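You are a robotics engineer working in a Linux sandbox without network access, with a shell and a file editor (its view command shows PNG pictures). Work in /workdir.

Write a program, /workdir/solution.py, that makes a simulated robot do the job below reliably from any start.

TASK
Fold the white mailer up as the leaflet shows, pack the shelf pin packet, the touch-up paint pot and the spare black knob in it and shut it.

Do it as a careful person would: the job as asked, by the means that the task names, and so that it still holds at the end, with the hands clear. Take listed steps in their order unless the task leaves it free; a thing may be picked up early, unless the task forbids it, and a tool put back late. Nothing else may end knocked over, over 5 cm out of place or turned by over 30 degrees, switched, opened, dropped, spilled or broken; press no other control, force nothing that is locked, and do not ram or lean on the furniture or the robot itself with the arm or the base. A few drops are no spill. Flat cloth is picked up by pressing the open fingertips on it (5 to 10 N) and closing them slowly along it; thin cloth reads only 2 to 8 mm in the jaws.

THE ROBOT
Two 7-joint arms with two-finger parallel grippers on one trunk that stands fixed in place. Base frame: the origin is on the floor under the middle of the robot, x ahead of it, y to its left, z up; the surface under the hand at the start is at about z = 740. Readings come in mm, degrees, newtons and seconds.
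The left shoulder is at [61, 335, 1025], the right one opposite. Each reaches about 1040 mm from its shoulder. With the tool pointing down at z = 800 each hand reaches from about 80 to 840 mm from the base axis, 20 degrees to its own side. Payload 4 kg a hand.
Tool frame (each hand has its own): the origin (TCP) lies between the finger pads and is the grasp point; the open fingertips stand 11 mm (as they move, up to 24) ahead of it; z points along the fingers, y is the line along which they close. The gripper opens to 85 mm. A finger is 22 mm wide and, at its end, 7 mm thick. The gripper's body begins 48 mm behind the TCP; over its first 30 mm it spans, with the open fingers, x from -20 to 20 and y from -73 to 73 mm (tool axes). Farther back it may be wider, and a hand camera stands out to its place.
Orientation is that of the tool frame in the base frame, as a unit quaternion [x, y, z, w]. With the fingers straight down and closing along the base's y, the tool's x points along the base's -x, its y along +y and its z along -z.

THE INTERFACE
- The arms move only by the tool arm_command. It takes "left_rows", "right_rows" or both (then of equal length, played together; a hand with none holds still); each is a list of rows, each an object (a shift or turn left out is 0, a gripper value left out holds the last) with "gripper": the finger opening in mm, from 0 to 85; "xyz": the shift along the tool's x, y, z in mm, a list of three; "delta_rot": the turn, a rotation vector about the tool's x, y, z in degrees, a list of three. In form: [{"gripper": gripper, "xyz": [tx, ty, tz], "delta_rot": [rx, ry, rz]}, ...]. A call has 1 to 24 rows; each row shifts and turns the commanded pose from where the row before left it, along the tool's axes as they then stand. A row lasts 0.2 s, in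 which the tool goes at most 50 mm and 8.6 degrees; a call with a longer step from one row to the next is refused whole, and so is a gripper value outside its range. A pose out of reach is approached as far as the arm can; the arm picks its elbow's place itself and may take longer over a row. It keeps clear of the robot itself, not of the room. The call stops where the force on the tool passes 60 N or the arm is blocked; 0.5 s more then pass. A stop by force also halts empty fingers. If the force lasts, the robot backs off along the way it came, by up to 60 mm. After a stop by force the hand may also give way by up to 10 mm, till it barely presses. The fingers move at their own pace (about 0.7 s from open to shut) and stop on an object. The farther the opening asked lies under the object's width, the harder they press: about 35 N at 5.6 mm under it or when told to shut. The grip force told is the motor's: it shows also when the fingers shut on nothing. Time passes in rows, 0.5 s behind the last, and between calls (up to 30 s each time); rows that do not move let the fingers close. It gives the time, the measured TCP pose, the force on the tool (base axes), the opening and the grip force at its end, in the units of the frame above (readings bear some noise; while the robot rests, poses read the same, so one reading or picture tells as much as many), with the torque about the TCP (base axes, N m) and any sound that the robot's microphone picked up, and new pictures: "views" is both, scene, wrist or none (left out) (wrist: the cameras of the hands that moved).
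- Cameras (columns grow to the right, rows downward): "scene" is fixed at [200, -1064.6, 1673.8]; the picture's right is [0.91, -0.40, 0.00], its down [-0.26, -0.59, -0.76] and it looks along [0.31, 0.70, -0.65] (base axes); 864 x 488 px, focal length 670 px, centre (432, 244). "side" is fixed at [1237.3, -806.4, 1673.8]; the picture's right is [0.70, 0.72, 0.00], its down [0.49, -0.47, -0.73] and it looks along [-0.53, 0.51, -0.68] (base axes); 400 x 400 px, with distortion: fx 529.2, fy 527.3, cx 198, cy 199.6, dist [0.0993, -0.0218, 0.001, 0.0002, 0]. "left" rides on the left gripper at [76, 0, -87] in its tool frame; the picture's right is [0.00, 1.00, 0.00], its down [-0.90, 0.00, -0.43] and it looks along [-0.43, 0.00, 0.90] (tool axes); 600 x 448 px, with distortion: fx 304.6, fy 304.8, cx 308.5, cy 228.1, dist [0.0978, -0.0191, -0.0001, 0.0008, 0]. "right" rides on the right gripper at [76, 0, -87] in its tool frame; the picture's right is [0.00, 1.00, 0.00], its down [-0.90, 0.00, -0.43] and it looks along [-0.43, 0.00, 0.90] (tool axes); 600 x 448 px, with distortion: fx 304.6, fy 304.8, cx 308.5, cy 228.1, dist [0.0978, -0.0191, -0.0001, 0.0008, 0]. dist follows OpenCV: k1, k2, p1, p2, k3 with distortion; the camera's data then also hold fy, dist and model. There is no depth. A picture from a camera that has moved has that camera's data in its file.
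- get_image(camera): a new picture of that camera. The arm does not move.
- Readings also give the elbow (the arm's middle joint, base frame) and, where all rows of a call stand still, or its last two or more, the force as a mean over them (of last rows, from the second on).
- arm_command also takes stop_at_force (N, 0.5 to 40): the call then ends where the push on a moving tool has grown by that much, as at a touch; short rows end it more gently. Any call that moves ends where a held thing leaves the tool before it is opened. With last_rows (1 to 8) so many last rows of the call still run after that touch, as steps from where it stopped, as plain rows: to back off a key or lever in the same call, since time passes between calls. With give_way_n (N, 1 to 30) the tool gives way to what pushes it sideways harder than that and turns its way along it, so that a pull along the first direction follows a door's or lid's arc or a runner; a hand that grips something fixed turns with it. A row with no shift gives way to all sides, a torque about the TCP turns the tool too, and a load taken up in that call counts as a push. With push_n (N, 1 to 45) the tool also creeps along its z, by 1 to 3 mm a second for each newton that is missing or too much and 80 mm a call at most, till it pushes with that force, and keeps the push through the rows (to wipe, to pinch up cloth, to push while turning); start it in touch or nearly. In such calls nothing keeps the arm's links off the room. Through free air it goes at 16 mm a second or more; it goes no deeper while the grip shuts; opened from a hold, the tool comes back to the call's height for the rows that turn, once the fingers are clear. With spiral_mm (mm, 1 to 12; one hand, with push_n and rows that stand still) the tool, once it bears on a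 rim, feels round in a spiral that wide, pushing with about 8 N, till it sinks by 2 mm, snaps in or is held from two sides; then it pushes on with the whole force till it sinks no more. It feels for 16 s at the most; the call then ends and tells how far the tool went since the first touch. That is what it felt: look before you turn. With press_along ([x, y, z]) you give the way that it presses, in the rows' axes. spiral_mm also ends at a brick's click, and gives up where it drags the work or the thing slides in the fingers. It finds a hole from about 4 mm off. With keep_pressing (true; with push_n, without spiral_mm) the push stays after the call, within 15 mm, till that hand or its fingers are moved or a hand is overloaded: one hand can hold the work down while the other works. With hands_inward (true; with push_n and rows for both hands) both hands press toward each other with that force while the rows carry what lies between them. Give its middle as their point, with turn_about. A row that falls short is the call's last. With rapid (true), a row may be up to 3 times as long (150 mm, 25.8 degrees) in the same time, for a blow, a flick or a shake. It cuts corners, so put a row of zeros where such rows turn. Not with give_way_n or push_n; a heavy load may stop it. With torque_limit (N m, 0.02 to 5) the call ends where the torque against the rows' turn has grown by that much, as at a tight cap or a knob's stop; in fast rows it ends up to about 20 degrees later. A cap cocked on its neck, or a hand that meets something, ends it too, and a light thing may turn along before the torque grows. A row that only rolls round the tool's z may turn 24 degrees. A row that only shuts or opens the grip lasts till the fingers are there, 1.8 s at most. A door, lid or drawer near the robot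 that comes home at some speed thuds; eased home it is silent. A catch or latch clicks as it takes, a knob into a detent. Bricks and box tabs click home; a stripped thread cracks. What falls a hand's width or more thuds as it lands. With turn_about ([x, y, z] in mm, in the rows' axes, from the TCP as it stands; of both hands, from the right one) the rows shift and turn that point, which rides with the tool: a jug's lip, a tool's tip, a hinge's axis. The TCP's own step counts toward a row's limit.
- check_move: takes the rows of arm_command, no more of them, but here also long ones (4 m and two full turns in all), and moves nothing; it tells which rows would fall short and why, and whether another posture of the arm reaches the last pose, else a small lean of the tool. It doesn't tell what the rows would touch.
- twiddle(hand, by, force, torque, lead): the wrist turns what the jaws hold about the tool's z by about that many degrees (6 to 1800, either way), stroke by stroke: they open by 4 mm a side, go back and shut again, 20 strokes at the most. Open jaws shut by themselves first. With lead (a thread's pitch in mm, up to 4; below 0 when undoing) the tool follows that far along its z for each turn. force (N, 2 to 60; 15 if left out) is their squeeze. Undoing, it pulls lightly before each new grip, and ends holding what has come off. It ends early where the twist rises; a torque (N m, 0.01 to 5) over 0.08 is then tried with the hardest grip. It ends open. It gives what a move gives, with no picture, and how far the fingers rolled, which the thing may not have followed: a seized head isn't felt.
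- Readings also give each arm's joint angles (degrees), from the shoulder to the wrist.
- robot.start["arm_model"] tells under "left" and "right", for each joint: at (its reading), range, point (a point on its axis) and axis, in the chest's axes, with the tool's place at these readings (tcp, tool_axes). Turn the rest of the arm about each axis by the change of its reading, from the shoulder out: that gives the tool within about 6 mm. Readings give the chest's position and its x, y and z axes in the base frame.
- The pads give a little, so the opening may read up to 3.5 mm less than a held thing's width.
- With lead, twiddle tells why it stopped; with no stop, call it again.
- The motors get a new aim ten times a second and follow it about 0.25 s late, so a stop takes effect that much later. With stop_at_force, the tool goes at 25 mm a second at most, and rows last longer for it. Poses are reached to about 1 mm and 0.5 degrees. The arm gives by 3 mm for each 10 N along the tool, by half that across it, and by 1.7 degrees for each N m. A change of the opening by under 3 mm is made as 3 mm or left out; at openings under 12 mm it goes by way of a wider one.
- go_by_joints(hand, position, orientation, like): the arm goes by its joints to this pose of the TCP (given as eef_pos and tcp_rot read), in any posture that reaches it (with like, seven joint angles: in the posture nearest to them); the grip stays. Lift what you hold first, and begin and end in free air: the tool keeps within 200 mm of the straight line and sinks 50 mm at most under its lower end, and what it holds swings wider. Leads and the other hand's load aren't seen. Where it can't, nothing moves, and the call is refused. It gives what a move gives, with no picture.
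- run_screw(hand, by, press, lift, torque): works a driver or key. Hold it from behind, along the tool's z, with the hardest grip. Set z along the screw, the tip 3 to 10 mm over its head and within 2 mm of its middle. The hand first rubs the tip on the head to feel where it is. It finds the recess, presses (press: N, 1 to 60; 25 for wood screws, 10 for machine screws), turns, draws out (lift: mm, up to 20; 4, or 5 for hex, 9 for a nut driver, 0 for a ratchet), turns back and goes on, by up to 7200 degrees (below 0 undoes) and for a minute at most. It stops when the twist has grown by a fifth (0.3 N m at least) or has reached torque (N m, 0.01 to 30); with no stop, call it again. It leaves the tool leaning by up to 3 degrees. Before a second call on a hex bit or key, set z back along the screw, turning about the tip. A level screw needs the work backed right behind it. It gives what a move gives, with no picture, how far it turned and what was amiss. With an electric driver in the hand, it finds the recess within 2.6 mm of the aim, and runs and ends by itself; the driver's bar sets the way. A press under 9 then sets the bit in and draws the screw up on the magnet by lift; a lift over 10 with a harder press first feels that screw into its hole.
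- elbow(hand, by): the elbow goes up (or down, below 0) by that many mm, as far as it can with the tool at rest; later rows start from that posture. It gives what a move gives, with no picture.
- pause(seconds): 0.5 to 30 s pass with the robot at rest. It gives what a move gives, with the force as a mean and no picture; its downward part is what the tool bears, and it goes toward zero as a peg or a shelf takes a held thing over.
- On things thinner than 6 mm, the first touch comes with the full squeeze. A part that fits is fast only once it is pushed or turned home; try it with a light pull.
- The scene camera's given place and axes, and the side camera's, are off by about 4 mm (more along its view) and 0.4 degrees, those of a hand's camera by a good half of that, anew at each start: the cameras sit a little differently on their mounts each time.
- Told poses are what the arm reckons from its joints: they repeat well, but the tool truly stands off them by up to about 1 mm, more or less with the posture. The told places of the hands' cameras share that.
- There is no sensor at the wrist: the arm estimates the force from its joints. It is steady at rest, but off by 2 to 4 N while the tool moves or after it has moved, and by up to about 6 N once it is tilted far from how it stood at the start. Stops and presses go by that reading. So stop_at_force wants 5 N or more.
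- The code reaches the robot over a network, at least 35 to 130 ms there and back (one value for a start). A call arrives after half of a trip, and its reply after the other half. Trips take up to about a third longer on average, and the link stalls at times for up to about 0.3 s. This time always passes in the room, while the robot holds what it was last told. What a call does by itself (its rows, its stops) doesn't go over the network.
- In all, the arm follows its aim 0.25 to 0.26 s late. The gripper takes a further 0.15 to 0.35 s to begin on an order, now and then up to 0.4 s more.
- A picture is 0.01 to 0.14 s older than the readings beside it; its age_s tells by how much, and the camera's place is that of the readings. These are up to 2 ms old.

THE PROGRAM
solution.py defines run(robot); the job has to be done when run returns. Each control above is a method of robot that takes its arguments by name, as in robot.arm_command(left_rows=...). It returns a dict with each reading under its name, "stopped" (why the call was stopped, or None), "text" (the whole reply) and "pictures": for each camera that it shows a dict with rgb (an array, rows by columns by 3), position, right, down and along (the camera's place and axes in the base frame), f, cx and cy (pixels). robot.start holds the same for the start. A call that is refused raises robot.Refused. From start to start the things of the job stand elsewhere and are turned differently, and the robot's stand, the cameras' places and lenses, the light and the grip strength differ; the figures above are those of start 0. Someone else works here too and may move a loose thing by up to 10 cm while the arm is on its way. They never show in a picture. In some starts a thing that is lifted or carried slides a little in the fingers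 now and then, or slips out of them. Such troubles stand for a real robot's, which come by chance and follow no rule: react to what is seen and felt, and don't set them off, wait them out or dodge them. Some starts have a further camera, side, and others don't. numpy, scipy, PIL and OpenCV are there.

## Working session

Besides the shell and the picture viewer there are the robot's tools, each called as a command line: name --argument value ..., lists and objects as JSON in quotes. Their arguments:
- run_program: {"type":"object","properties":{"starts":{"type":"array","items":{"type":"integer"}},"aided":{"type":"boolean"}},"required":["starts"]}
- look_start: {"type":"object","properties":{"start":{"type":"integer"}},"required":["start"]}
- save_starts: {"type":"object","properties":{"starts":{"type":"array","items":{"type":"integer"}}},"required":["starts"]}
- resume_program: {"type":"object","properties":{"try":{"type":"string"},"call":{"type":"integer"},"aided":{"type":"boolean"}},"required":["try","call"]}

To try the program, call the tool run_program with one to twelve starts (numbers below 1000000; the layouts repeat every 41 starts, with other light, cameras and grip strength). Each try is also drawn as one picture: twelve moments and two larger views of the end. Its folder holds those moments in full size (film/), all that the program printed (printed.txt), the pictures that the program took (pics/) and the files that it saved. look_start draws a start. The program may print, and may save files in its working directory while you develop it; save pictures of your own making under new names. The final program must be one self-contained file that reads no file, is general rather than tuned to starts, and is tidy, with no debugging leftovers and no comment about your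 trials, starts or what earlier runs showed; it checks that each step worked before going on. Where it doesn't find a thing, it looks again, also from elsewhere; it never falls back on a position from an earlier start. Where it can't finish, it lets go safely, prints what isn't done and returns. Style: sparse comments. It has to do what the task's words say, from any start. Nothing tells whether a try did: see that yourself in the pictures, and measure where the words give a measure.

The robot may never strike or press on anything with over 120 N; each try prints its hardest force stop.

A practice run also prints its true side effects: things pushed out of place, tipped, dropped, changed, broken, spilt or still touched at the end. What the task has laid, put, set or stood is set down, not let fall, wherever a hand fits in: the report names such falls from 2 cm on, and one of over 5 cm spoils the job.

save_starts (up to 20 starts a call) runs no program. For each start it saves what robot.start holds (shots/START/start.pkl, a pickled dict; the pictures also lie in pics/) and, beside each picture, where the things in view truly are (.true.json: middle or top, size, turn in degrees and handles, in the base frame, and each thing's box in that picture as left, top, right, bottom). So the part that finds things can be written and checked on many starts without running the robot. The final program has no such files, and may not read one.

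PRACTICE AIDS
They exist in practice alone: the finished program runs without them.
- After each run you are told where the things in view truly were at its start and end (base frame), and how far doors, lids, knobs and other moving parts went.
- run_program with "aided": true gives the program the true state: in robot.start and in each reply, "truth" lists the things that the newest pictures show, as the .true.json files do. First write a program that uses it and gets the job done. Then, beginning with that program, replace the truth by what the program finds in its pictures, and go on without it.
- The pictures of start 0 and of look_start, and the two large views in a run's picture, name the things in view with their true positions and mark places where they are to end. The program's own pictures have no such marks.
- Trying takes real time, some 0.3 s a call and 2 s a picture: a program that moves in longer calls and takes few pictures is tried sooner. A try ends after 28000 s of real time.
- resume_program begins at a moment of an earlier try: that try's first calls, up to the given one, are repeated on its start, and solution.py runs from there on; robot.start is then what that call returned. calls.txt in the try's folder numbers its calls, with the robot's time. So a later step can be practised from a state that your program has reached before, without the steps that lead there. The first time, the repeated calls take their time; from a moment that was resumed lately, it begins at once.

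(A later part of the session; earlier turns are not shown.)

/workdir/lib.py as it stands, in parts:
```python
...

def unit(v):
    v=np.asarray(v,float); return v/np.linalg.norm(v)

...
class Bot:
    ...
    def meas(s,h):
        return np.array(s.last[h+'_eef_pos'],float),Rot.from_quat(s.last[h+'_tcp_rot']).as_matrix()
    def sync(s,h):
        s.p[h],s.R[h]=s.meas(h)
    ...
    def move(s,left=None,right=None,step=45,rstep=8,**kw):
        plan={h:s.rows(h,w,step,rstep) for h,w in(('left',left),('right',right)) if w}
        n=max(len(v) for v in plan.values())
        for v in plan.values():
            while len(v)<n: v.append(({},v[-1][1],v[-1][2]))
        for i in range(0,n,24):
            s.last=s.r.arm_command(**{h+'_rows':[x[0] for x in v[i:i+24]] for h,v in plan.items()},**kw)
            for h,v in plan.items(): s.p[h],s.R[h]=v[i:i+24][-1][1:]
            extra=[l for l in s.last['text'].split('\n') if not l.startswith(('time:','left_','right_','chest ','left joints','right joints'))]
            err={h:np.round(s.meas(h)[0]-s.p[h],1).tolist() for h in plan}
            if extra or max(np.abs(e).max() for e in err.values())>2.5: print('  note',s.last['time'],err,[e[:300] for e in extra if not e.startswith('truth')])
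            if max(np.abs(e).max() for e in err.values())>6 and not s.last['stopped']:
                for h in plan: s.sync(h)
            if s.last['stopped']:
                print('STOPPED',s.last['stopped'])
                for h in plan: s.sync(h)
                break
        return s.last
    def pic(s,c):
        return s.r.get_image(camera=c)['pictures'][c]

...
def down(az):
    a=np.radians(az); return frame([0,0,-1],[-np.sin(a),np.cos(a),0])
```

View /workdir/tmp/m.png

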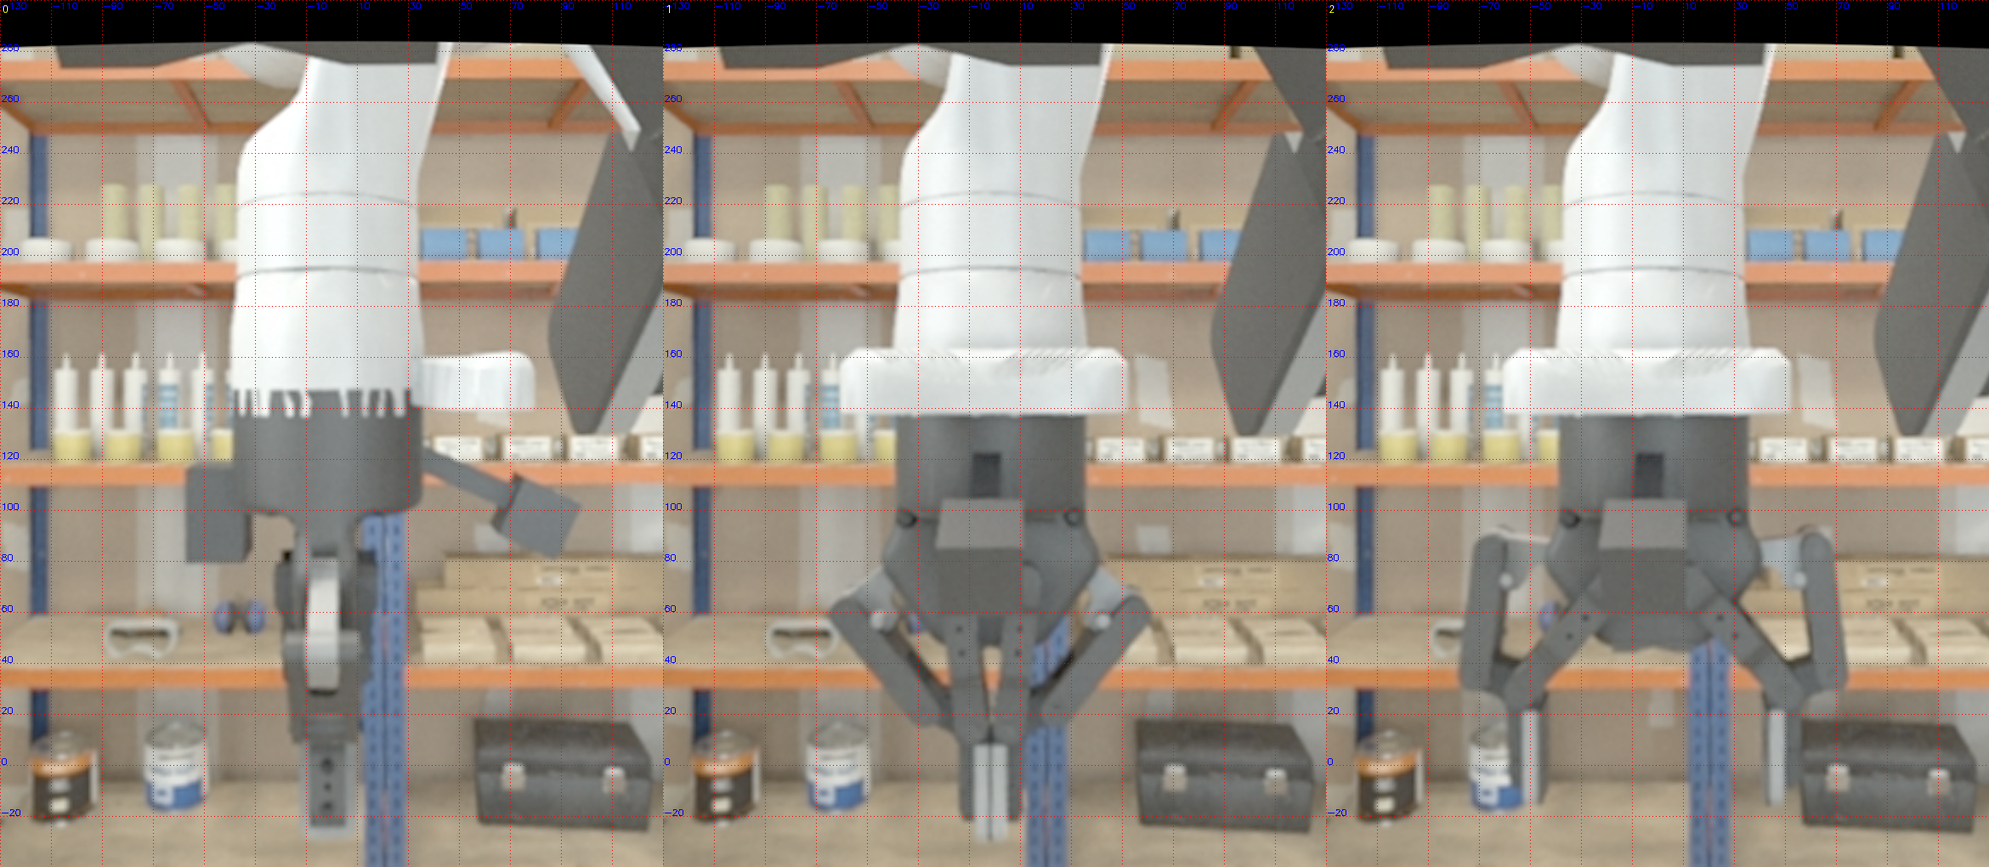

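```bash
cd /workdir; cat >> lib.py <<'E'

def rz(a):
    a=np.radians(a); return np.array([[np.cos(a),-np.sin(a),0],[np.sin(a),np.cos(a),0],[0,0,1]])
def tool(cam_az,lean_az=0,lean=0):
    """box-frame tool orientation: camera side toward cam_az, body leaning toward lean_az"""
    R=down(cam_az+180)
    a=np.radians(lean_az)
    return Rot.from_rotvec(np.radians(lean)*np.array([-np.sin(a),np.cos(a),0])).as_matrix()@R
def low(R):
    return 11*abs(R[2,0])+7.5*abs(R[2,1])
SHORT={'right':'R','left':'L','front':'f','back':'b','ear':'e','outer':'o','inner':'i','wall':'w','top':'t','lid':'lid','wing':'wing','tuck':'tuck','flap':''}
class X(Bot):
    def truth(s,cams=('scene','side'),tag=''):
        T={}
        for c in cams:
            try: r=s.r.get_image(camera=c)
            except s.r.Refused: continue
            t=r.get('truth'); t=t['things'] if isinstance(t,dict) else t
            for x in t or []: T[x['name']]=x
        s.T=T
        m=T.get('white mailer',{})
        print(tag,'box',m.get('centre'),m.get('yaw'),m.get('tilt'),' '.join(f"{''.join(SHORT[w] for w in n.split()[2:])}={t['now']:.0f}" for n,t in sorted(T.items()) if 'now' in t))
        return T
    def setbox(s,c=None,yaw=None):
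        if c is None: m=s.T['white mailer']; c,yaw=m['centre'],m['yaw']
        s.o=np.array([c[0],c[1],740.]); s.B=rz(yaw)
    def W(s,tip,R,g=None,d=24):
        Q=s.B@R
        return (s.o+s.B@np.asarray(tip,float)-d*Q[:,2],Q,g)
    def tip(s,h,d=24):
        p,R=s.meas(h); return np.round(s.B.T@(p+d*R[:,2]-s.o),1)
    def F(s,h):
        return np.round(s.B.T@np.array(s.last[h+'_force']),1)
    def show(s,tag=''):
        print(tag,*[f"{h[0]} tip{s.tip(h)} F{s.F(h)} j{np.round(s.last[h+'_joint angles']).astype(int)}" for h in('left','right')])
E
cat > solution.py <<'E'
import sys; sys.path.insert(0,'/workdir')
from lib import *
def run(robot):
    b=X(robot); b.truth(); b.setbox()
    H=tool(0,180,45); P=tool(-90)
    b.move(left=[b.W([-45,20,120],H,0)],right=[b.W([50,-135,120],P,0)],step=30)
    b.move(left=[b.W([-45,20,low(H)+10],H)],right=[b.W([50,-135,10],P)],step=30); b.show()
    b.move(left=[b.W([-45,20,low(H)-5],H)],step=2,stop_at_force=6); b.show('touch')
    t=b.tip('left')
    b.move(left=[b.W(t-[0,0,3],H)],step=2); b.show('press')
    b.move(right=[b.W([50,-135,-5],P)],step=2,stop_at_force=5); b.show('table')
    b.move(right=[b.W([50,-135,1.0],P)],step=2); b.show('table')
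    for y in (-127,-126,-125,-124):
        b.move(right=[b.W([50,y,1.0],P)],step=2); b.show(y)
    L=56.5
    for a0,a1 in ((0,20),(20,50)):
        b.move(right=[b.W([50,-56.5-11-L*np.cos(a),1+L*np.sin(a)],P) for a in np.radians(np.arange(a0+5,a1+1,5))]); b.show(a1)
        b.truth()
    for y in (-69,-55,-45):
        b.move(right=[b.W([50,y,40],P)],step=8); b.show(y); b.truth()
        b.move(right=[b.W([50,-125,40],P)],step=8); b.truth(tag='free')
    robot.pause(seconds=20); b.truth(tag='later')
E
```

```text
(no output)
```

run_program --starts '[5]' --aided true

```text
start 5: the program ran to its end; ended at 55 s after 39 calls; force stops 0; side effects: spares box is still touched; picture: runs/005_start5/film.png
truly, at the start (base frame, mm): white mailer middle [496.0, -158.0, 741.0], turned -85.0 degrees; shelf pin packet middle [417.0, 128.0, 750.0], turned -61.0 degrees; white mailer inside top [500.0, -158.0, 743.0], turned -85.0 degrees; touch-up paint pot middle [665.0, 72.0, 755.0], turned 151.0 degrees; spare black knob middle [578.0, 119.0, 752.0], turned 141.0 degrees; white mailer right outer wall middle [505.0, -276.0, 741.0], turned to -0.0 degrees (shut 90.0, open 0.0); white mailer back wall middle [582.0, -151.0, 741.0], turned to -0.0 degrees (shut 90.0, open 0.0); white mailer right wall top middle [508.0, -309.0, 741.0], turned to 0.0 degrees (shut 90.0, open 0.0); white mailer front wall middle [410.0, -165.0, 741.0], turned to 0.0 degrees (shut 90.0, open 0.0); white mailer right back ear middle [589.0, -261.0, 741.0], turned to 0.0 degrees (shut 90.0, open 0.0); white mailer right front ear middle [420.0, -275.0, 741.0], turned to -0.0 degrees (shut 90.0, open 0.0); white mailer right inner wall middle [511.0, -341.0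, 741.0], turned to 0.0 degrees (shut 90.0, open 0.0); white mailer left inner wall middle [481.0, 24.0, 741.0], turned to 0.0 degrees (shut 90.0, open 0.0); white mailer left outer wall middle [486.0, -41.0, 741.0], turned to -0.0 degrees (shut 90.0, open 0.0); white mailer lid middle [666.0, -145.0, 741.0], turned to -0.0 degrees (shut 90.0, open 0.0); white mailer right lid wing middle [674.0, -243.0, 741.0], turned to 0.0 degrees (shut 90.0, open 0.0)
truly, at the end (base frame, mm): white mailer middle [498.0, -158.0, 741.0], turned -85.0 degrees; shelf pin packet middle [417.0, 128.0, 750.0], turned -61.0 degrees; white mailer inside top [502.0, -158.0, 743.0], turned -85.0 degrees; touch-up paint pot middle [665.0, 72.0, 755.0], turned 151.0 degrees; spare black knob middle [578.0, 119.0, 752.0], turned 141.0 degrees; white mailer left outer wall middle [487.0, -41.0, 741.0], turned to 0.0 degrees (shut 90.0, open 0.0); white mailer left back ear middle [572.0, -41.0, 742.0], turned to 0.0 degrees (shut 90.0, open 0.0); white mailer front wall middle [413.0, -166.0, 742.0], turned to 0.0 degrees (shut 90.0, open 0.0); white mailer left wall top middle [484.0, -8.0, 741.0], turned to -0.0 degrees (shut 90.0, open 0.0); white mailer back wall middle [584.0, -151.0, 741.0], turned to 0.0 degrees (shut 90.0, open 0.0); white mailer right front ear middle [423.0, -275.0, 742.0], turned to -0.0 degrees (shut 90.0, open 0.0); white mailer left front ear middle [404.0, -57.0, 742.0], turned to 0.0 degrees (shut 90.0, open 0.0); white mailer left inner wall middle [481.0, 24.0, 741.0], turned to 0.0 degrees (shut 90.0, open 0.0); white mailer right outer wall middle [509.0, -276.0, 741.0], turned to -0.0 degrees (shut 90.0, open 0.0); white mailer left lid wing middle [659.0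, -45.0, 741.0], turned to 0.0 degrees (shut 90.0, open 0.0); white mailer lid middle [668.0, -143.0, 741.0], turned to -0.0 degrees (shut 90.0, open 0.0)
truly, parts that move: white mailer right outer wall turns from 90 (shut) to 0 (open) degrees: -0 at the start, -0 to -0 on the way, -0 at the end; white mailer back wall turns from 90 (shut) to 0 (open) degrees: -0 at the start, -0 to -0 on the way, 0 at the end; white mailer right wall top turns from 90 (shut) to 0 (open) degrees: 0 at the start, 0 to 0 on the way, -0 at the end; white mailer front wall turns from 90 (shut) to 0 (open) degrees: 0 at the start, 0 to 0 on the way, 0 at the end; white mailer right back ear turns from 90 (shut) to 0 (open) degrees: 0 at the start, 0 to 0 on the way, 0 at the end; white mailer right front ear turns from 90 (shut) to 0 (open) degrees: -0 at the start, -0 to -0 on the way, -0 at the end; white mailer right inner wall turns from 90 (shut) to 0 (open) degrees: 0 at the start, 0 to 0 on the way, 0 at the end; white mailer left inner wall turns from 90 (shut) to 0 (open) degrees: 0 at the start, 0 to 0 on the way, 0 at the end
 F[-2.8  2.5  0. ] j[ -1  66 -45  99 -19   6  89] r tip[  50.3 -134.7    1.3] F[ 1.4  0.1 -0.1] j[ -3  38 -32 128  49  26 117]
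-127 l tip[-44.5  19.6  11.2] F[-2.5  2.3  0. ] j[ -1  66 -45  99 -19   6  89] r tip[  50.3 -126.5    1.1] F[ 0.2 -0.6 -0.6] j[ -4  39 -32 127  48  27 118]
-126 l tip[-44.5  19.6  11.2] F[-2.6  2.  -0.1] j[ -1  66 -45  99 -19   6  89] r tip[  49.9 -125.9    1.2] F[ 1.  -0.5 -0.4] j[ -4  39 -32 127  48  27 118]
-125 l tip[-44.5  19.6  11.3] F[-2.5  1.9 -0.3] j[ -1  66 -45  99 -19   6  89] r tip[  49.8 -125.     1.3] F[ 1.3 -0.9  0.1] j[ -4  39 -32 127  48  27 118]
-124 l tip[-44.5  19.6  11.2] F[-2.8  1.9  0. ] j[ -1  66 -45  99 -19   6  89] r tip[  49.8 -123.9    1.2] F[ 0.7 -0.8  0. ] j[ -4  39 -32 126  48  27 118]
20 l tip[-44.5  19.6  11.2] F[-2.6  1.9 -0.1] j[ -1  66 -45  99 -19   6  89] r tip[  50.5 -120.4   20.4] F[ 0.5  0.2 -0.5] j[ -7  38 -36 125  44  31 122]
 box [498.0, -158.0, 741.0] -85.0 0 bw=0 fw=0 Lbe=0 Lfe=0 Liw=-0 Llidwing=0 Low=0 Lwt=-0 Rfe=0 Row=0 Rwt=-0
50 l tip[-44.5  19.6  11.2] F[-2.7  1.8 -0.4] j[ -1  66 -45  99 -19   6  89] r tip[  50.  -103.9   44.3] F[ 0.9 -0.9 -1. ] j[-11  36 -41 121  40  37 127]
 box [498.0, -158.0, 741.0] -85.0 0 bw=0 fw=0 Lbe=0 Lfe=0 Liw=-0 Llidwing=0 Low=0 Lwt=-0 Rfe=0 Row=0 Rwt=-0
-69 l tip[-44.5  19.5  11.3] F[-2.9  1.6 -0.3] j[ -1  66 -45  99 -19   6  89] r tip[ 50.3 -69.   39.4] F[ 1.9 -0.4  0.6] j[-11  40 -41 115  40  40 130]
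 box [498.0, -158.0, 741.0] -85.0 0 bw=0 fw=0 Lbe=0 Lfe=0 Liw=-0 Llidwing=0 Low=0 Lwt=-0 Rfe=0 Row=-0 Rwt=-0
free box [498.0, -158.0, 741.0] -85.0 0 bw=0 fw=0 Lbe=0 Lfe=0 Liw=-0 Llidwing=0 Low=0 Lwt=-0 lid=-0 Rfe=0 Row=-0
-55 l tip[-44.5  19.6  11.2] F[-2.7  1.7 -0.4] j[ -1  66 -45  99 -19   6  89] r tip[ 50.3 -54.6  39.7] F[ 1.9 -0.8 -0.6] j[-11  41 -41 112  40  42 130]
 box [498.0, -158.0, 741.0] -85.0 0 bw=0 fw=0 Lbe=0 Lfe=0 Liw=-0 Low=0 Lwt=-0 Rfe=0 Riw=0 Row=-0 Rwt=-0
free box [498.0, -158.0, 741.0] -85.0 0 bw=0 fw=0 Lbe=0 Lfe=0 Liw=-0 Llidwing=0 Low=0 Lwt=-0 lid=-0 Rfe=0 Row=-0
-45 l tip[-44.5  19.5  11.2] F[-3.   1.6  0.4] j[ -1  66 -45  99 -19   6  89] r tip[ 50.  -44.1  39.4] F[ 0.4 -0.6 -0.2] j[-11  42 -42 110  40  43 131]
 box [498.0, -158.0, 741.0] -85.0 0 bw=0 fw=0 Lbe=0 Lfe=0 Liw=-0 Low=0 Lwt=-0 Rfe=0 Riw=0 Row=-0 Rwt=-0
free box [498.0, -158.0, 741.0] -85.0 0 bw=0 fw=0 Lbe=0 Lfe=0 Liw=-0 Llidwing=0 Low=0 Lwt=-0 lid=0 Rfe=0 Row=-0
later box [498.0, -158.0, 741.0] -85.0 0 bw=0 fw=0 Lbe=0 Lfe=0 Liw=0 Llidwing=0 Low=0 Lwt=-0 lid=-0 Rfe=-0 Row=-0
```

```bash
cd /workdir; cat $(ls -d runs/* | tail -1)/printed.txt
```

```text
 box [496.0, -158.0, 741.0] -85.0 0 bw=-0 fw=0 Liw=0 Low=-0 lid=-0 Rbe=0 Rfe=-0 Riw=0 Rlidwing=0 Row=-0 Rwt=0
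 l tip[-45.1  19.1  17.4] F[-1.4  1.9 -0.7] j[ -2  65 -45  99 -20   6  89] r tip[  49.2 -136.6    9.9] F[ 0.1 -0.2 -0.2] j[ -5  38 -34 128  47  27 118]
  note 7.0 {'left': [-0.3, -0.5, 8.5]} ["stopped in row 7 (left hand): the force on the tool changed by as much as was asked; the commanded pose now lies on the row's line, as far along as the tool got"]
STOPPED stopped in row 7 (left hand): the force on the tool changed by as much as was asked; the commanded pose now lies on the row's line, as far along as the tool got
touch l tip[-44.5  19.6  11.3] F[-2.8  2.3  0. ] j[ -1  66 -45  99 -19   6  90] r tip[  49.3 -136.3   10.3] F[ 0.3 -0.3 -0.5] j[ -5  37 -34 128  47  27 118]
  note 8.0 {'left': [0.0, -0.0, 2.6]} []
press l tip[-44.4  19.7  11. ] F[-3.9  1.2  4.5] j[ -2  66 -45  99 -19   6  90] r tip[  49.3 -136.4   10.4] F[ 0.1 -0.4 -0.5] j[ -5  37 -34 128  47  27 118]
  note 10.2 {'right': [-1.4, 0.5, 5.0]} ["stopped in row 8 (right hand): the force on the tool changed by as much as was asked; the commanded pose now lies on the row's line, as far along as the tool got"]
STOPPED stopped in row 8 (right hand): the force on the tool changed by as much as was asked; the commanded pose now lies on the row's line, as far along as the tool got
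table l tip[-44.5  19.6  11.2] F[-2.5  2.3  0.2] j[ -1  66 -45  99 -19   6  89] r tip[  49.4 -136.3    0. ] F[ 1.4 -0.2  0.6] j[ -3  39 -31 129  49  25 116]
table l tip[-44.5  19.6  11.2] F[-2.8  2.5  0. ] j[ -1  66 -45  99 -19   6  89] r tip[  50.3 -134.7    1.3] F[ 1.4  0.1 -0.1] j[ -3  38 -32 128  49  26 117]
-127 l tip[-44.5  19.6  11.2] F[-2.5  2.3  0. ] j[ -1  66 -45  99 -19   6  89] r tip[  50.3 -126.5    1.1] F[ 0.2 -0.6 -0.6] j[ -4  39 -32 127  48  27 118]
-126 l tip[-44.5  19.6  11.2] F[-2.6  2.  -0.1] j[ -1  66 -45  99 -19   6  89] r tip[  49.9 -125.9    1.2] F[ 1.  -0.5 -0.4] j[ -4  39 -32 127  48  27 118]
-125 l tip[-44.5  19.6  11.3] F[-2.5  1.9 -0.3] j[ -1  66 -45  99 -19   6  89] r tip[  49.8 -125.     1.3] F[ 1.3 -0.9  0.1] j[ -4  39 -32 127  48  27 118]
-124 l tip[-44.5  19.6  11.2] F[-2.8  1.9  0. ] j[ -1  66 -45  99 -19   6  89] r tip[  49.8 -123.9    1.2] F[ 0.7 -0.8  0. ] j[ -4  39 -32 126  48  27 118]
20 l tip[-44.5  19.6  11.2] F[-2.6  1.9 -0.1] j[ -1  66 -45  99 -19   6  89] r tip[  50.5 -120.4   20.4] F[ 0.5  0.2 -0.5] j[ -7  38 -36 125  44  31 122]
 box [498.0, -158.0, 741.0] -85.0 0 bw=0 fw=0 Lbe=0 Lfe=0 Liw=-0 Llidwing=0 Low=0 Lwt=-0 Rfe=0 Row=0 Rwt=-0
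50 l tip[-44.5  19.6  11.2] F[-2.7  1.8 -0.4] j[ -1  66 -45  99 -19   6  89] r tip[  50.  -103.9   44.3] F[ 0.9 -0.9 -1. ] j[-11  36 -41 121  40  37 127]
 box [498.0, -158.0, 741.0] -85.0 0 bw=0 fw=0 Lbe=0 Lfe=0 Liw=-0 Llidwing=0 Low=0 Lwt=-0 Rfe=0 Row=0 Rwt=-0
-69 l tip[-44.5  19.5  11.3] F[-2.9  1.6 -0.3] j[ -1  66 -45  99 -19   6  89] r tip[ 50.3 -69.   39.4] F[ 1.9 -0.4  0.6] j[-11  40 -41 115  40  40 130]
 box [498.0, -158.0, 741.0] -85.0 0 bw=0 fw=0 Lbe=0 Lfe=0 Liw=-0 Llidwing=0 Low=0 Lwt=-0 Rfe=0 Row=-0 Rwt=-0
free box [498.0, -158.0, 741.0] -85.0 0 bw=0 fw=0 Lbe=0 Lfe=0 Liw=-0 Llidwing=0 Low=0 Lwt=-0 lid=-0 Rfe=0 Row=-0
-55 l tip[-44.5  19.6  11.2] F[-2.7  1.7 -0.4] j[ -1  66 -45  99 -19   6  89] r tip[ 50.3 -54.6  39.7] F[ 1.9 -0.8 -0.6] j[-11  41 -41 112  40  42 130]
 box [498.0, -158.0, 741.0] -85.0 0 bw=0 fw=0 Lbe=0 Lfe=0 Liw=-0 Low=0 Lwt=-0 Rfe=0 Riw=0 Row=-0 Rwt=-0
free box [498.0, -158.0, 741.0] -85.0 0 bw=0 fw=0 Lbe=0 Lfe=0 Liw=-0 Llidwing=0 Low=0 Lwt=-0 lid=-0 Rfe=0 Row=-0
-45 l tip[-44.5  19.5  11.2] F[-3.   1.6  0.4] j[ -1  66 -45  99 -19   6  89] r tip[ 50.  -44.1  39.4] F[ 0.4 -0.6 -0.2] j[-11  42 -42 110  40  43 131]
 box [498.0, -158.0, 741.0] -85.0 0 bw=0 fw=0 Lbe=0 Lfe=0 Liw=-0 Low=0 Lwt=-0 Rfe=0 Riw=0 Row=-0 Rwt=-0
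free box [498.0, -158.0, 741.0] -85.0 0 bw=0 fw=0 Lbe=0 Lfe=0 Liw=-0 Llidwing=0 Low=0 Lwt=-0 lid=0 Rfe=0 Row=-0
later box [498.0, -158.0, 741.0] -85.0 0 bw=0 fw=0 Lbe=0 Lfe=0 Liw=0 Llidwing=0 Low=0 Lwt=-0 lid=-0 Rfe=-0 Row=-0
```

```bash
cd /workdir; python3 - <<'E'
s=open('lib.py').read()
s=s.replace("def unit(v):","""_log=[]
def print(*a):
    if not _log: _log.append(open('log.txt','w'))
    _log[0].write(' '.join(str(x) for x in a)+'\\n'); _log[0].flush()

def unit(v):""",1)
s=s.replace("[e[:300] for e in extra","[e[:110] for e in extra").replace("                print('STOPPED',s.last['stopped'])\n","")
s+='''
    def press(s,h,n=15,keep=True,rows=5):
        R=s.R[h]
        s.last=s.r.arm_command(**{h+'_rows':[{}]*rows},push_n=n,press_along=(R.T@[0,0,-1.]).tolist(),keep_pressing=keep)
        print('press',[l[:200] for l in s.last['text'].split('\\n') if not l.startswith(('time:','left_','right_','chest ','left joints','right joints'))])
        s.sync(h)
'''
open('lib.py','w').write(s)
E
cat > L <<'E'
#!/bin/bash
cat $(ls -d /workdir/runs/* | tail -${1:-1} | head -1)/log.txt
E
chmod +x L
cat > solution.py <<'E'
import sys; sys.path.insert(0,'/workdir')
from lib import *
from lib import print
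def run(robot):
    b=X(robot); b.truth(); b.setbox()
    H=tool(0,180,45); P=tool(-90)
    b.move(left=[b.W([-45,20,120],H,0)],right=[b.W([50,-135,120],P,0)],step=30)
    b.move(left=[b.W([-45,20,low(H)+7],H)],right=[b.W([50,-135,10],P)],step=30); b.show()
    b.press('left',20); b.show('press')
    b.move(right=[b.W([50,-135,1.0],P)],step=2); b.show('table')
    for y in (-127,-126,-125,-124):
        b.move(right=[b.W([50,y,1.0],P)],step=2); b.show(y)
    L=56.5
    for a0,a1 in ((0,20),(20,50)):
        b.move(right=[b.W([50,-56.5-11-L*np.cos(a),1+L*np.sin(a)],P) for a in np.radians(np.arange(a0+5,a1+1,5))]); b.show(a1)
        b.truth()
    for y in (-69,-55,-45):
        b.move(right=[b.W([50,y,40],P)],step=8); b.show(y); b.truth()
        b.move(right=[b.W([50,-125,40],P)],step=8); b.truth(tag='free')
    robot.pause(seconds=20); b.truth(tag='later')
E
```

```text
(no output)
```

run_program --starts '[5]' --aided true

```text
start 5: the program ran to its end; ended at 52 s after 37 calls; force stops 0; side effects: spares box is still touched; picture: runs/006_start5/film.png
truly, at the start (base frame, mm): white mailer middle [496.0, -158.0, 741.0], turned -85.0 degrees; shelf pin packet middle [417.0, 128.0, 750.0], turned -61.0 degrees; white mailer inside top [500.0, -158.0, 743.0], turned -85.0 degrees; touch-up paint pot middle [665.0, 72.0, 755.0], turned 151.0 degrees; spare black knob middle [578.0, 119.0, 752.0], turned 141.0 degrees; white mailer right outer wall middle [505.0, -276.0, 741.0], turned to -0.0 degrees (shut 90.0, open 0.0); white mailer back wall middle [582.0, -151.0, 741.0], turned to -0.0 degrees (shut 90.0, open 0.0); white mailer right wall top middle [508.0, -309.0, 741.0], turned to 0.0 degrees (shut 90.0, open 0.0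); white mailer front wall middle [410.0, -165.0, 741.0], turned to 0.0 degrees (shut 90.0, open 0.0); white mailer right back ear middle [589.0, -261.0, 741.0], turned to 0.0 degrees (shut 90.0, open 0.0); white mailer right front ear middle [420.0, -275.0, 741.0], turned to -0.0 degrees (shut 90.0, open 0.0); white mailer right inner wall middle [511.0, -341.0, 741.0], turned to 0.0 degrees (shut 90.0, open 0.0); white mailer left inner wall middle [481.0, 24.0, 741.0], turned to 0.0 degrees (shut 90.0, open 0.0); white mailer left outer wall middle [486.0, -41.0, 741.0], turned to -0.0 degrees (shut 90.0, open 0.0); white mailer lid middle [666.0, -145.0, 741.0], turned to -0.0 degrees (shut 90.0, open 0.0); white mailer right lid wing middle [674.0, -243.0, 741.0], turned to 0.0 degrees (shut 90.0, open 0.0)
truly, at the end (base frame, mm): white mailer middle [497.0, -160.0, 741.0], turned -85.0 degrees; shelf pin packet middle [417.0, 128.0, 750.0], turned -61.0 degrees; white mailer inside top [501.0, -159.0, 743.0], turned -85.0 degrees; touch-up paint pot middle [665.0, 72.0, 755.0], turned 151.0 degrees; spare black knob middle [578.0, 119.0, 752.0], turned 141.0 degrees; white mailer left outer wall middle [487.0, -42.0, 742.0], turned to 0.0 degrees (shut 90.0, open 0.0); white mailer left back ear middle [572.0, -43.0, 742.0], turned to 0.0 degrees (shut 90.0, open 0.0); white mailer front wall middle [412.0, -167.0, 742.0], turned to 1.0 degrees (shut 90.0, open 0.0); white mailer left wall top middle [485.0, -9.0, 742.0], turned to -0.0 degrees (shut 90.0, open 0.0); white mailer back wall middle [583.0, -152.0, 741.0], turned to 0.0 degrees (shut 90.0, open 0.0); white mailer right front ear middle [422.0, -276.0, 742.0], turned to -0.0 degrees (shut 90.0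, open 0.0); white mailer left front ear middle [404.0, -57.0, 742.0], turned to 0.0 degrees (shut 90.0, open 0.0); white mailer left inner wall middle [482.0, 23.0, 742.0], turned to -0.0 degrees (shut 90.0, open 0.0); white mailer right outer wall middle [507.0, -277.0, 742.0], turned to 0.0 degrees (shut 90.0, open 0.0); white mailer left lid wing middle [660.0, -47.0, 741.0], turned to 0.0 degrees (shut 90.0, open 0.0); white mailer lid middle [667.0, -146.0, 742.0], turned to -0.0 degrees (shut 90.0, open 0.0)
truly, parts that move: white mailer right outer wall turns from 90 (shut) to 0 (open) degrees: -0 at the start, -0 to -0 on the way, 0 at the end; white mailer back wall turns from 90 (shut) to 0 (open) degrees: -0 at the start, -0 to -0 on the way, 0 at the end; white mailer right wall top turns from 90 (shut) to 0 (open) degrees: 0 at the start, 0 to 0 on the way, -0 at the end; white mailer front wall turns from 90 (shut) to 0 (open) degrees: 0 at the start, 0 to 1 on the way, 1 at the end; white mailer right back ear turns from 90 (shut) to 0 (open) degrees: 0 at the start, 0 to 0 on the way, 0 at the end; white mailer right front ear turns from 90 (shut) to 0 (open) degrees: -0 at the start, -0 to -0 on the way, -0 at the end; white mailer right inner wall turns from 90 (shut) to 0 (open) degrees: 0 at the start, 0 to 0 on the way, -0 at the end; white mailer left inner wall turns from 90 (shut) to 0 (open) degrees: 0 at the start, 0 to 0 on the way, -0 at the end
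```

```bash
cd /workdir; ./L
```

```text
 box [496.0, -158.0, 741.0] -85.0 0 bw=-0 fw=0 Liw=0 Low=-0 lid=-0 Rbe=0 Rfe=-0 Riw=0 Rlidwing=0 Row=-0 Rwt=0
 l tip[-44.6  18.9  15.5] F[-1.6  2.  -1.1] j[ -1  65 -45  99 -20   6  90] r tip[  50.1 -136.3    9.4] F[ 0.2 -0.2 -0.3] j[ -5  38 -33 128  47  27 118]
press []
press l tip[-44.2  19.7  10.7] F[-9.1 -2.6 21.1] j[ -2  66 -46  99 -19   5  90] r tip[  49.7 -136.4   10.3] F[ 0.6 -0.6 -0.6] j[ -5  37 -33 128  47  27 118]
table l tip[-44.1  19.7  10.8] F[-9.2 -2.6 21.1] j[ -2  66 -46  99 -19   5  90] r tip[  49.4 -135.9    1.3] F[ 0.2  0.1 -0.5] j[ -3  38 -32 128  49  26 117]
-127 l tip[-44.1  19.7  10.8] F[-8.8 -2.4 21.2] j[ -2  66 -46  99 -19   5  90] r tip[  49.7 -127.7    1.8] F[ 1.  -0.3  0.4] j[ -4  39 -32 127  48  27 118]
-126 l tip[-44.   19.7  10.8] F[-9.  -2.6 21.2] j[ -2  66 -46  99 -19   5  90] r tip[  48.9 -126.7    0.7] F[ 1.5 -0.6  0.4] j[ -4  39 -32 127  48  27 118]
-125 l tip[-44.   19.7  10.8] F[-8.8 -2.4 21.2] j[ -2  66 -46  99 -19   5  90] r tip[  49.9 -126.1    1.1] F[ 1.5 -2.1  0.4] j[ -4  39 -32 127  48  27 118]
-124 l tip[-43.9  19.9  10.8] F[-8.4 -2.4 20.7] j[ -2  66 -46  99 -19   5  90] r tip[  49.9 -125.6    1.1] F[ 2.  -3.4  0.1] j[ -4  39 -32 126  48  27 118]
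20 l tip[-43.8  20.1  10.7] F[-8.3 -2.1 21. ] j[ -2  66 -46  99 -19   5  90] r tip[  49.8 -121.6   21.5] F[ 0.3 -0.7 -0.7] j[ -7  37 -36 125  44  31 122]
 box [496.0, -159.0, 741.0] -85.0 0 bw=0 fw=1 Lbe=0 Lfe=0 Liw=-0 Llidwing=0 Low=0 Lwt=-0 Rfe=-0 Row=0 Rwt=-0
50 l tip[-43.8  20.1  10.7] F[-8.  -1.9 20.7] j[ -2  66 -46  99 -19   5  90] r tip[  49.4 -104.7   44.6] F[ 0.2  0.8 -0.8] j[-11  36 -41 121  40  37 127]
 box [496.0, -159.0, 741.0] -85.0 0 bw=0 fw=1 Lbe=0 Lfe=0 Liw=-0 Llidwing=0 Low=0 Lwt=-0 Rfe=-0 Row=0 Rwt=-0
-69 l tip[-43.7  20.1  10.7] F[-8.  -2.  20.8] j[ -2  66 -46  99 -19   5  90] r tip[ 49.6 -69.9  39.9] F[1.2 0.4 0.8] j[-11  40 -41 115  40  40 130]
 box [497.0, -159.0, 741.0] -85.0 0 bw=0 fw=1 Lbe=0 Lfe=0 Liw=-0 Llidwing=0 Low=0 Lwt=-0 Rfe=-0 Row=0 Rwt=-0
free box [497.0, -159.0, 741.0] -85.0 0 bw=0 fw=1 Lbe=0 Lfe=0 Liw=-0 Llidwing=0 Low=0 Lwt=-0 lid=-0 Rfe=-0 Row=0
-55 l tip[-43.6  20.1  10.8] F[-8.2 -2.2 21.5] j[ -2  66 -46  99 -19   5  90] r tip[ 49.9 -55.1  39.8] F[ 0.3  0.9 -1.1] j[-10  41 -40 112  39  42 131]
 box [497.0, -159.0, 741.0] -85.0 0 bw=0 fw=1 Lbe=0 Lfe=0 Liw=-0 Low=0 Lwt=-0 Rfe=-0 Riw=-0 Row=0 Rwt=-0
free box [497.0, -159.0, 741.0] -85.0 0 bw=0 fw=1 Lbe=0 Lfe=0 Liw=-0 Llidwing=0 Low=0 Lwt=-0 lid=-0 Rfe=-0 Row=0
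-45 l tip[-43.4  20.1  10.7] F[-7.6 -1.6 20.7] j[ -2  66 -46  99 -19   5  90] r tip[ 49.9 -45.5  40.5] F[ 0.1 -0.2  0.2] j[-11  42 -41 110  40  43 132]
 box [497.0, -159.0, 741.0] -85.0 0 bw=0 fw=1 Lbe=0 Lfe=0 Liw=-0 Low=0 Lwt=-0 Rfe=-0 Riw=-0 Row=0 Rwt=-0
free box [497.0, -159.0, 741.0] -85.0 0 bw=0 fw=1 Lbe=0 Lfe=0 Liw=-0 Llidwing=0 Low=0 Lwt=-0 lid=-0 Rfe=-0 Row=0
later box [497.0, -160.0, 741.0] -85.0 0 bw=0 fw=1 Lbe=0 Lfe=0 Liw=-0 Llidwing=0 Low=0 Lwt=-0 lid=-0 Rfe=-0 Row=0
```

```bash
cd /workdir; cat > solution.py <<'E'
import sys; sys.path.insert(0,'/workdir')
from lib import *
from lib import print
def run(robot):
    b=X(robot); b.truth(); b.setbox()
    H=tool(0,180,45); P=tool(-90)
    b.move(left=[b.W([-30,0,120],H,0)],right=[b.W([50,-135,120],P,0)],step=30)
    b.move(left=[b.W([-30,0,low(H)+7],H)],right=[b.W([30,-135,10],P)],step=30); b.show()
    b.press('left',35); b.show('press')
    b.move(right=[b.W([30,-135,0.5],P)],step=2); b.show('table')
    b.move(right=[b.W([30,-127,0.5],P)],step=2); b.show('table')
    al=(b.R['right'].T@b.B@[0,1.,0]).tolist()
    b.last=robot.arm_command(right_rows=[{}]*4,push_n=10,press_along=al); b.sync('right'); b.show('push')
    for k in range(4):
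        b.last=robot.arm_command(right_rows=[{'xyz':[0,0,-0.5-k*0.5]}]*5,push_n=10,press_along=al); b.sync('right'); b.show('up')
        b.truth(('scene',))
        if b.tip('right')[1]>-110: break
    b.pic('left')
E
```

```text
(no output)
```

run_program --starts '[5]' --aided true

```text
start 5: the program ran to its end; ended at 18 s after 17 calls; force stops 0; side effects: spares box is still touched; picture: runs/007_start5/film.png
truly, at the start (base frame, mm): white mailer middle [496.0, -158.0, 741.0], turned -85.0 degrees; shelf pin packet middle [417.0, 128.0, 750.0], turned -61.0 degrees; white mailer inside top [500.0, -158.0, 743.0], turned -85.0 degrees; touch-up paint pot middle [665.0, 72.0, 755.0], turned 151.0 degrees; spare black knob middle [578.0, 119.0, 752.0], turned 141.0 degrees; white mailer right outer wall middle [505.0, -276.0, 741.0], turned to -0.0 degrees (shut 90.0, open 0.0); white mailer back wall middle [582.0, -151.0, 741.0], turned to -0.0 degrees (shut 90.0, open 0.0); white mailer right wall top middle [508.0, -309.0, 741.0], turned to 0.0 degrees (shut 90.0, open 0.0); white mailer front wall middle [410.0, -165.0, 741.0], turned to 0.0 degrees (shut 90.0, open 0.0); white mailer right back ear middle [589.0, -261.0, 741.0], turned to 0.0 degrees (shut 90.0, open 0.0); white mailer right front ear middle [420.0, -275.0, 741.0], turned to -0.0 degrees (shut 90.0, open 0.0); white mailer right inner wall middle [511.0, -341.0, 741.0], turned to 0.0 degrees (shut 90.0, open 0.0); white mailer left inner wall middle [481.0, 24.0, 741.0], turned to 0.0 degrees (shut 90.0, open 0.0); white mailer left outer wall middle [486.0, -41.0, 741.0], turned to -0.0 degrees (shut 90.0, open 0.0); white mailer lid middle [666.0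, -145.0, 741.0], turned to -0.0 degrees (shut 90.0, open 0.0); white mailer right lid wing middle [674.0, -243.0, 741.0], turned to 0.0 degrees (shut 90.0, open 0.0)
truly, at the end (base frame, mm): white mailer middle [500.0, -160.0, 741.0], turned -84.0 degrees; shelf pin packet middle [417.0, 128.0, 750.0], turned -61.0 degrees; white mailer inside top [504.0, -159.0, 743.0], turned -84.0 degrees; touch-up paint pot middle [665.0, 72.0, 755.0], turned 151.0 degrees; spare black knob middle [578.0, 119.0, 752.0], turned 141.0 degrees; white mailer front wall middle [415.0, -169.0, 741.0], turned to 0.0 degrees (shut 90.0, open 0.0); white mailer left outer wall middle [488.0, -42.0, 742.0], turned to 0.3 degrees (shut 90.0, open 0.0); white mailer right front ear middle [427.0, -278.0, 742.0], turned to 0.0 degrees (shut 90.0, open 0.0); white mailer back wall middle [586.0, -151.0, 742.0], turned to 0.1 degrees (shut 90.0, open 0.0); white mailer left wall top middle [485.0, -10.0, 742.0], turned to -0.0 degrees (shut 90.0, open 0.0); white mailer left front ear middle [405.0, -59.0, 742.0], turned to 0.0 degrees (shut 90.0, open 0.0); white mailer left back ear middle [573.0, -42.0, 742.0], turned to 0.0 degrees (shut 90.0, open 0.0); white mailer left inner wall middle [481.0, 23.0, 742.0], turned to -0.0 degrees (shut 90.0, open 0.0); white mailer right outer wall middle [513.0, -277.0, 742.0], turned to 0.3 degrees (shut 90.0, open 0.0); white mailer right wall top middle [516.0, -310.0, 742.0], turned to -0.0 degrees (shut 90.0, open 0.0); white mailer lid middle [670.0, -142.0, 742.0], turned to -0.1 degrees (shut 90.0, open 0.0)
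truly, parts that move: white mailer right outer wall turns from 90 (shut) to 0 (open) degrees: -0 at the start, -0 to 0.3 on the way, 0.3 at the end; white mailer back wall turns from 90 (shut) to 0 (open) degrees: -0 at the start, -0 to 0.1 on the way, 0.1 at the end; white mailer right wall top turns from 90 (shut) to 0 (open) degrees: 0 at the start, 0 to 0 on the way, -0 at the end; white mailer front wall turns from 90 (shut) to 0 (open) degrees: 0 at the start, 0 to 12.2 on the way, 0 at the end; white mailer right back ear turns from 90 (shut) to 0 (open) degrees: 0 at the start, 0 to 0 on the way, 0 at the end; white mailer right front ear turns from 90 (shut) to 0 (open) degrees: -0 at the start, -0 to -0 on the way, 0 at the end; white mailer right inner wall turns from 90 (shut) to 0 (open) degrees: 0 at the start, 0 to 0 on the way, 0 at the end; white mailer left inner wall turns from 90 (shut) to 0 (open) degrees: 0 at the start, 0 to 0 on the way, -0 at the end
```

```bash
cd /workdir; ./L
```

```text
 box [496.0, -158.0, 741.0] -85.0 0 bw=-0 fw=0 Liw=0 Low=-0 lid=-0 Rbe=0 Rfe=-0 Riw=0 Rlidwing=0 Row=-0 Rwt=0
 l tip[-29.6  -0.2  14.6] F[-1.2  1.3 -0.7] j[  1  65 -45 101 -19   3  87] r tip[  29.8 -136.6   10. ] F[ 1.  -0.9  0.4] j[ -1  38 -34 127  46  28 116]
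press []
press l tip[-29.4  -0.5  10.6] F[-13.2  -4.6  35. ] j[  0  66 -46 101 -18   2  88] r tip[  29.3 -136.    10.4] F[ 0.9 -0.6 -0.2] j[ -1  38 -34 127  46  28 116]
table l tip[-29.3  -0.5  10.6] F[-12.9  -4.2  35. ] j[  0  66 -46 101 -18   2  88] r tip[  29.1 -135.9    1.2] F[0.  0.  0.1] j[  0  39 -32 127  48  26 114]
table l tip[-29.2  -0.5  10.6] F[-12.9  -4.2  34.9] j[  0  66 -46 101 -18   2  88] r tip[  29.4 -127.9    0.9] F[ 1.5 -0.5  0.4] j[ -1  40 -32 126  48  28 115]
push l tip[-28.7   1.3  10.8] F[-11.   -2.5  32.9] j[  0  66 -46 101 -18   2  88] r tip[  30.9 -123.5    0.6] F[ 3.4 -8.3  1.3] j[ -2  40 -33 124  47  29 117]
up l tip[-28.2   2.2  10.7] F[-9.3 -1.8 33.7] j[  0  67 -47 101 -18   2  88] r tip[  31.8 -122.3    1.6] F[ 2.8 -9.1  0.3] j[ -2  41 -34 124  46  30 118]
 box [499.0, -159.0, 741.0] -84.0 0 bw=0 fw=1 Lbe=0 Lfe=0 Liw=-0 Low=0 Lwt=-0 lid=-0 Rfe=0 Row=0 Rwt=-0
up l tip[-28.2   2.4  10.7] F[-9.1 -1.6 33.6] j[  0  67 -47 101 -18   2  88] r tip[  32.  -121.8    6.4] F[ 3.3 -9.3 -0.1] j[ -3  40 -35 124  45  31 118]
 box [500.0, -160.0, 741.0] -84.0 0 bw=0 fw=6 Lbe=0 Lfe=0 Liw=-0 Low=0 Lwt=-0 lid=-0 Rfe=0 Row=0 Rwt=-0
up l tip[-28.1   2.5  10.7] F[-8.9 -1.3 33.6] j[  0  67 -47 101 -18   2  88] r tip[  32.1 -119.9   13.4] F[ 3.9 -9.  -2. ] j[ -4  40 -36 123  44  33 120]
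 box [500.0, -160.0, 741.0] -84.0 0 bw=0 fw=12 Lbe=0 Lfe=0 Liw=-0 Low=0 Lwt=-0 lid=-0 Rfe=0 Row=0 Rwt=-0
up l tip[-27.9   2.9  10.9] F[-8.7 -1.4 33.8] j[  0  67 -47 101 -18   2  88] r tip[ 29.8 -99.5  25.5] F[1.2 0.5 1.2] j[ -6  39 -38 120  42  35 122]
 box [500.0, -160.0, 741.0] -84.0 0 bw=0 fw=0 Lbe=0 Lfe=0 Liw=-0 Low=0 Lwt=-0 lid=-0 Rfe=0 Row=0 Rwt=-0
```

```bash
cd /workdir; cat > solution.py <<'E'
import sys; sys.path.insert(0,'/workdir')
from lib import *
from lib import print
def run(robot):
    b=X(robot); b.truth(); b.setbox()
    H=tool(0,180,40); P=tool(-90)
    b.move(left=[b.W([-30,10,120],H,0)],right=[b.W([50,-135,120],P,0)],step=30)
    b.move(left=[b.W([-30,10,low(H)+7],H)],right=[b.W([10,-135,10],P)],step=30); b.show()
    b.press('left',35); b.show('press')
    b.move(right=[b.W([25,-131,0.0],P)],step=2); b.show('table')
    L=55
    way=[b.W([25,y,0.0],P) for y in(-128,-126,-124,-122.5,-122.5)]
    way+=[b.W([25,-56.5-11-L*np.cos(a),L*np.sin(a)],P) for a in np.radians([1,3,6,9,12,15,18,21,24,27,30,34,38,42,46])]
    b.move(right=way); b.show('up'); b.truth(('scene','left'))
    for y in (-90,-69,-55,-45):
        b.move(right=[b.W([25,y,40],P)],step=8); b.show(y); b.truth()
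        if y>-80: b.move(right=[b.W([25,-125,40],P)],step=8); b.truth(tag='free')
    robot.pause(seconds=20); b.truth(tag='later')
E
```

```text
(no output)
```

run_program --starts '[5]' --aided true

```text
start 5: the program ran to its end; ended at 52 s after 33 calls; force stops 0; side effects: spares box is still touched; picture: runs/008_start5/film.png
truly, at the start (base frame, mm): white mailer middle [496.0, -158.0, 741.0], turned -85.0 degrees; shelf pin packet middle [417.0, 128.0, 750.0], turned -61.0 degrees; white mailer inside top [500.0, -158.0, 743.0], turned -85.0 degrees; touch-up paint pot middle [665.0, 72.0, 755.0], turned 151.0 degrees; spare black knob middle [578.0, 119.0, 752.0], turned 141.0 degrees; white mailer right outer wall middle [505.0, -276.0, 741.0], turned to -0.0 degrees (shut 90.0, open 0.0); white mailer back wall middle [582.0, -151.0, 741.0], turned to -0.0 degrees (shut 90.0, open 0.0); white mailer right wall top middle [508.0, -309.0, 741.0], turned to 0.0 degrees (shut 90.0, open 0.0); white mailer front wall middle [410.0, -165.0, 741.0], turned to 0.0 degrees (shut 90.0, open 0.0); white mailer right back ear middle [589.0, -261.0, 741.0], turned to 0.0 degrees (shut 90.0, open 0.0); white mailer right front ear middle [420.0, -275.0, 741.0], turned to -0.0 degrees (shut 90.0, open 0.0); white mailer right inner wall middle [511.0, -341.0, 741.0], turned to 0.0 degrees (shut 90.0, open 0.0); white mailer left inner wall middle [481.0, 24.0, 741.0], turned to 0.0 degrees (shut 90.0, open 0.0); white mailer left outer wall middle [486.0, -41.0, 741.0], turned to -0.0 degrees (shut 90.0, open 0.0); white mailer lid middle [666.0, -145.0, 741.0], turned to -0.0 degrees (shut 90.0, open 0.0); white mailer right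 lid wing middle [674.0, -243.0, 741.0], turned to 0.0 degrees (shut 90.0, open 0.0)
truly, at the end (base frame, mm): white mailer middle [497.0, -160.0, 741.0], turned -85.0 degrees; shelf pin packet middle [417.0, 128.0, 750.0], turned -61.0 degrees; white mailer inside top [501.0, -160.0, 743.0], turned -85.0 degrees; touch-up paint pot middle [665.0, 72.0, 755.0], turned 151.0 degrees; spare black knob middle [578.0, 119.0, 752.0], turned 141.0 degrees; white mailer left outer wall middle [488.0, -43.0, 742.0], turned to 0.1 degrees (shut 90.0, open 0.0); white mailer front wall middle [412.0, -167.0, 742.0], turned to 0.7 degrees (shut 90.0, open 0.0); white mailer back wall middle [583.0, -154.0, 741.0], turned to 0.0 degrees (shut 90.0, open 0.0); white mailer left back ear middle [573.0, -44.0, 742.0], turned to 0.0 degrees (shut 90.0, open 0.0); white mailer left wall top middle [486.0, -10.0, 742.0], turned to -0.0 degrees (shut 90.0, open 0.0); white mailer right front ear middle [422.0, -277.0, 742.0], turned to -0.0 degrees (shut 90.0, open 0.0); white mailer left front ear middle [404.0, -58.0, 742.0], turned to 0.0 degrees (shut 90.0, open 0.0); white mailer left inner wall middle [483.0, 22.0, 742.0], turned to -0.0 degrees (shut 90.0, open 0.0); white mailer right outer wall middle [507.0, -278.0, 741.0], turned to 0.0 degrees (shut 90.0, open 0.0); white mailer lid middle [667.0, -147.0, 742.0], turned to -0.0 degrees (shut 90.0, open 0.0); white mailer left lid wing middle [660.0, -49.0, 742.0], turned to 0.0 degrees (shut 90.0, open 0.0)
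truly, parts that move: white mailer right outer wall turns from 90 (shut) to 0 (open) degrees: -0 at the start, -0 to -0 on the way, 0 at the end; white mailer back wall turns from 90 (shut) to 0 (open) degrees: -0 at the start, -0 to -0 on the way, 0 at the end; white mailer right wall top turns from 90 (shut) to 0 (open) degrees: 0 at the start, 0 to 0 on the way, -0 at the end; white mailer front wall turns from 90 (shut) to 0 (open) degrees: 0 at the start, 0 to 0.7 on the way, 0.7 at the end; white mailer right back ear turns from 90 (shut) to 0 (open) degrees: 0 at the start, 0 to 0 on the way, 0 at the end; white mailer right front ear turns from 90 (shut) to 0 (open) degrees: -0 at the start, -0 to -0 on the way, -0 at the end; white mailer right inner wall turns from 90 (shut) to 0 (open) degrees: 0 at the start, 0 to 0 on the way, 0 at the end; white mailer left inner wall turns from 90 (shut) to 0 (open) degrees: 0 at the start, 0 to 0 on the way, -0 at the end
```

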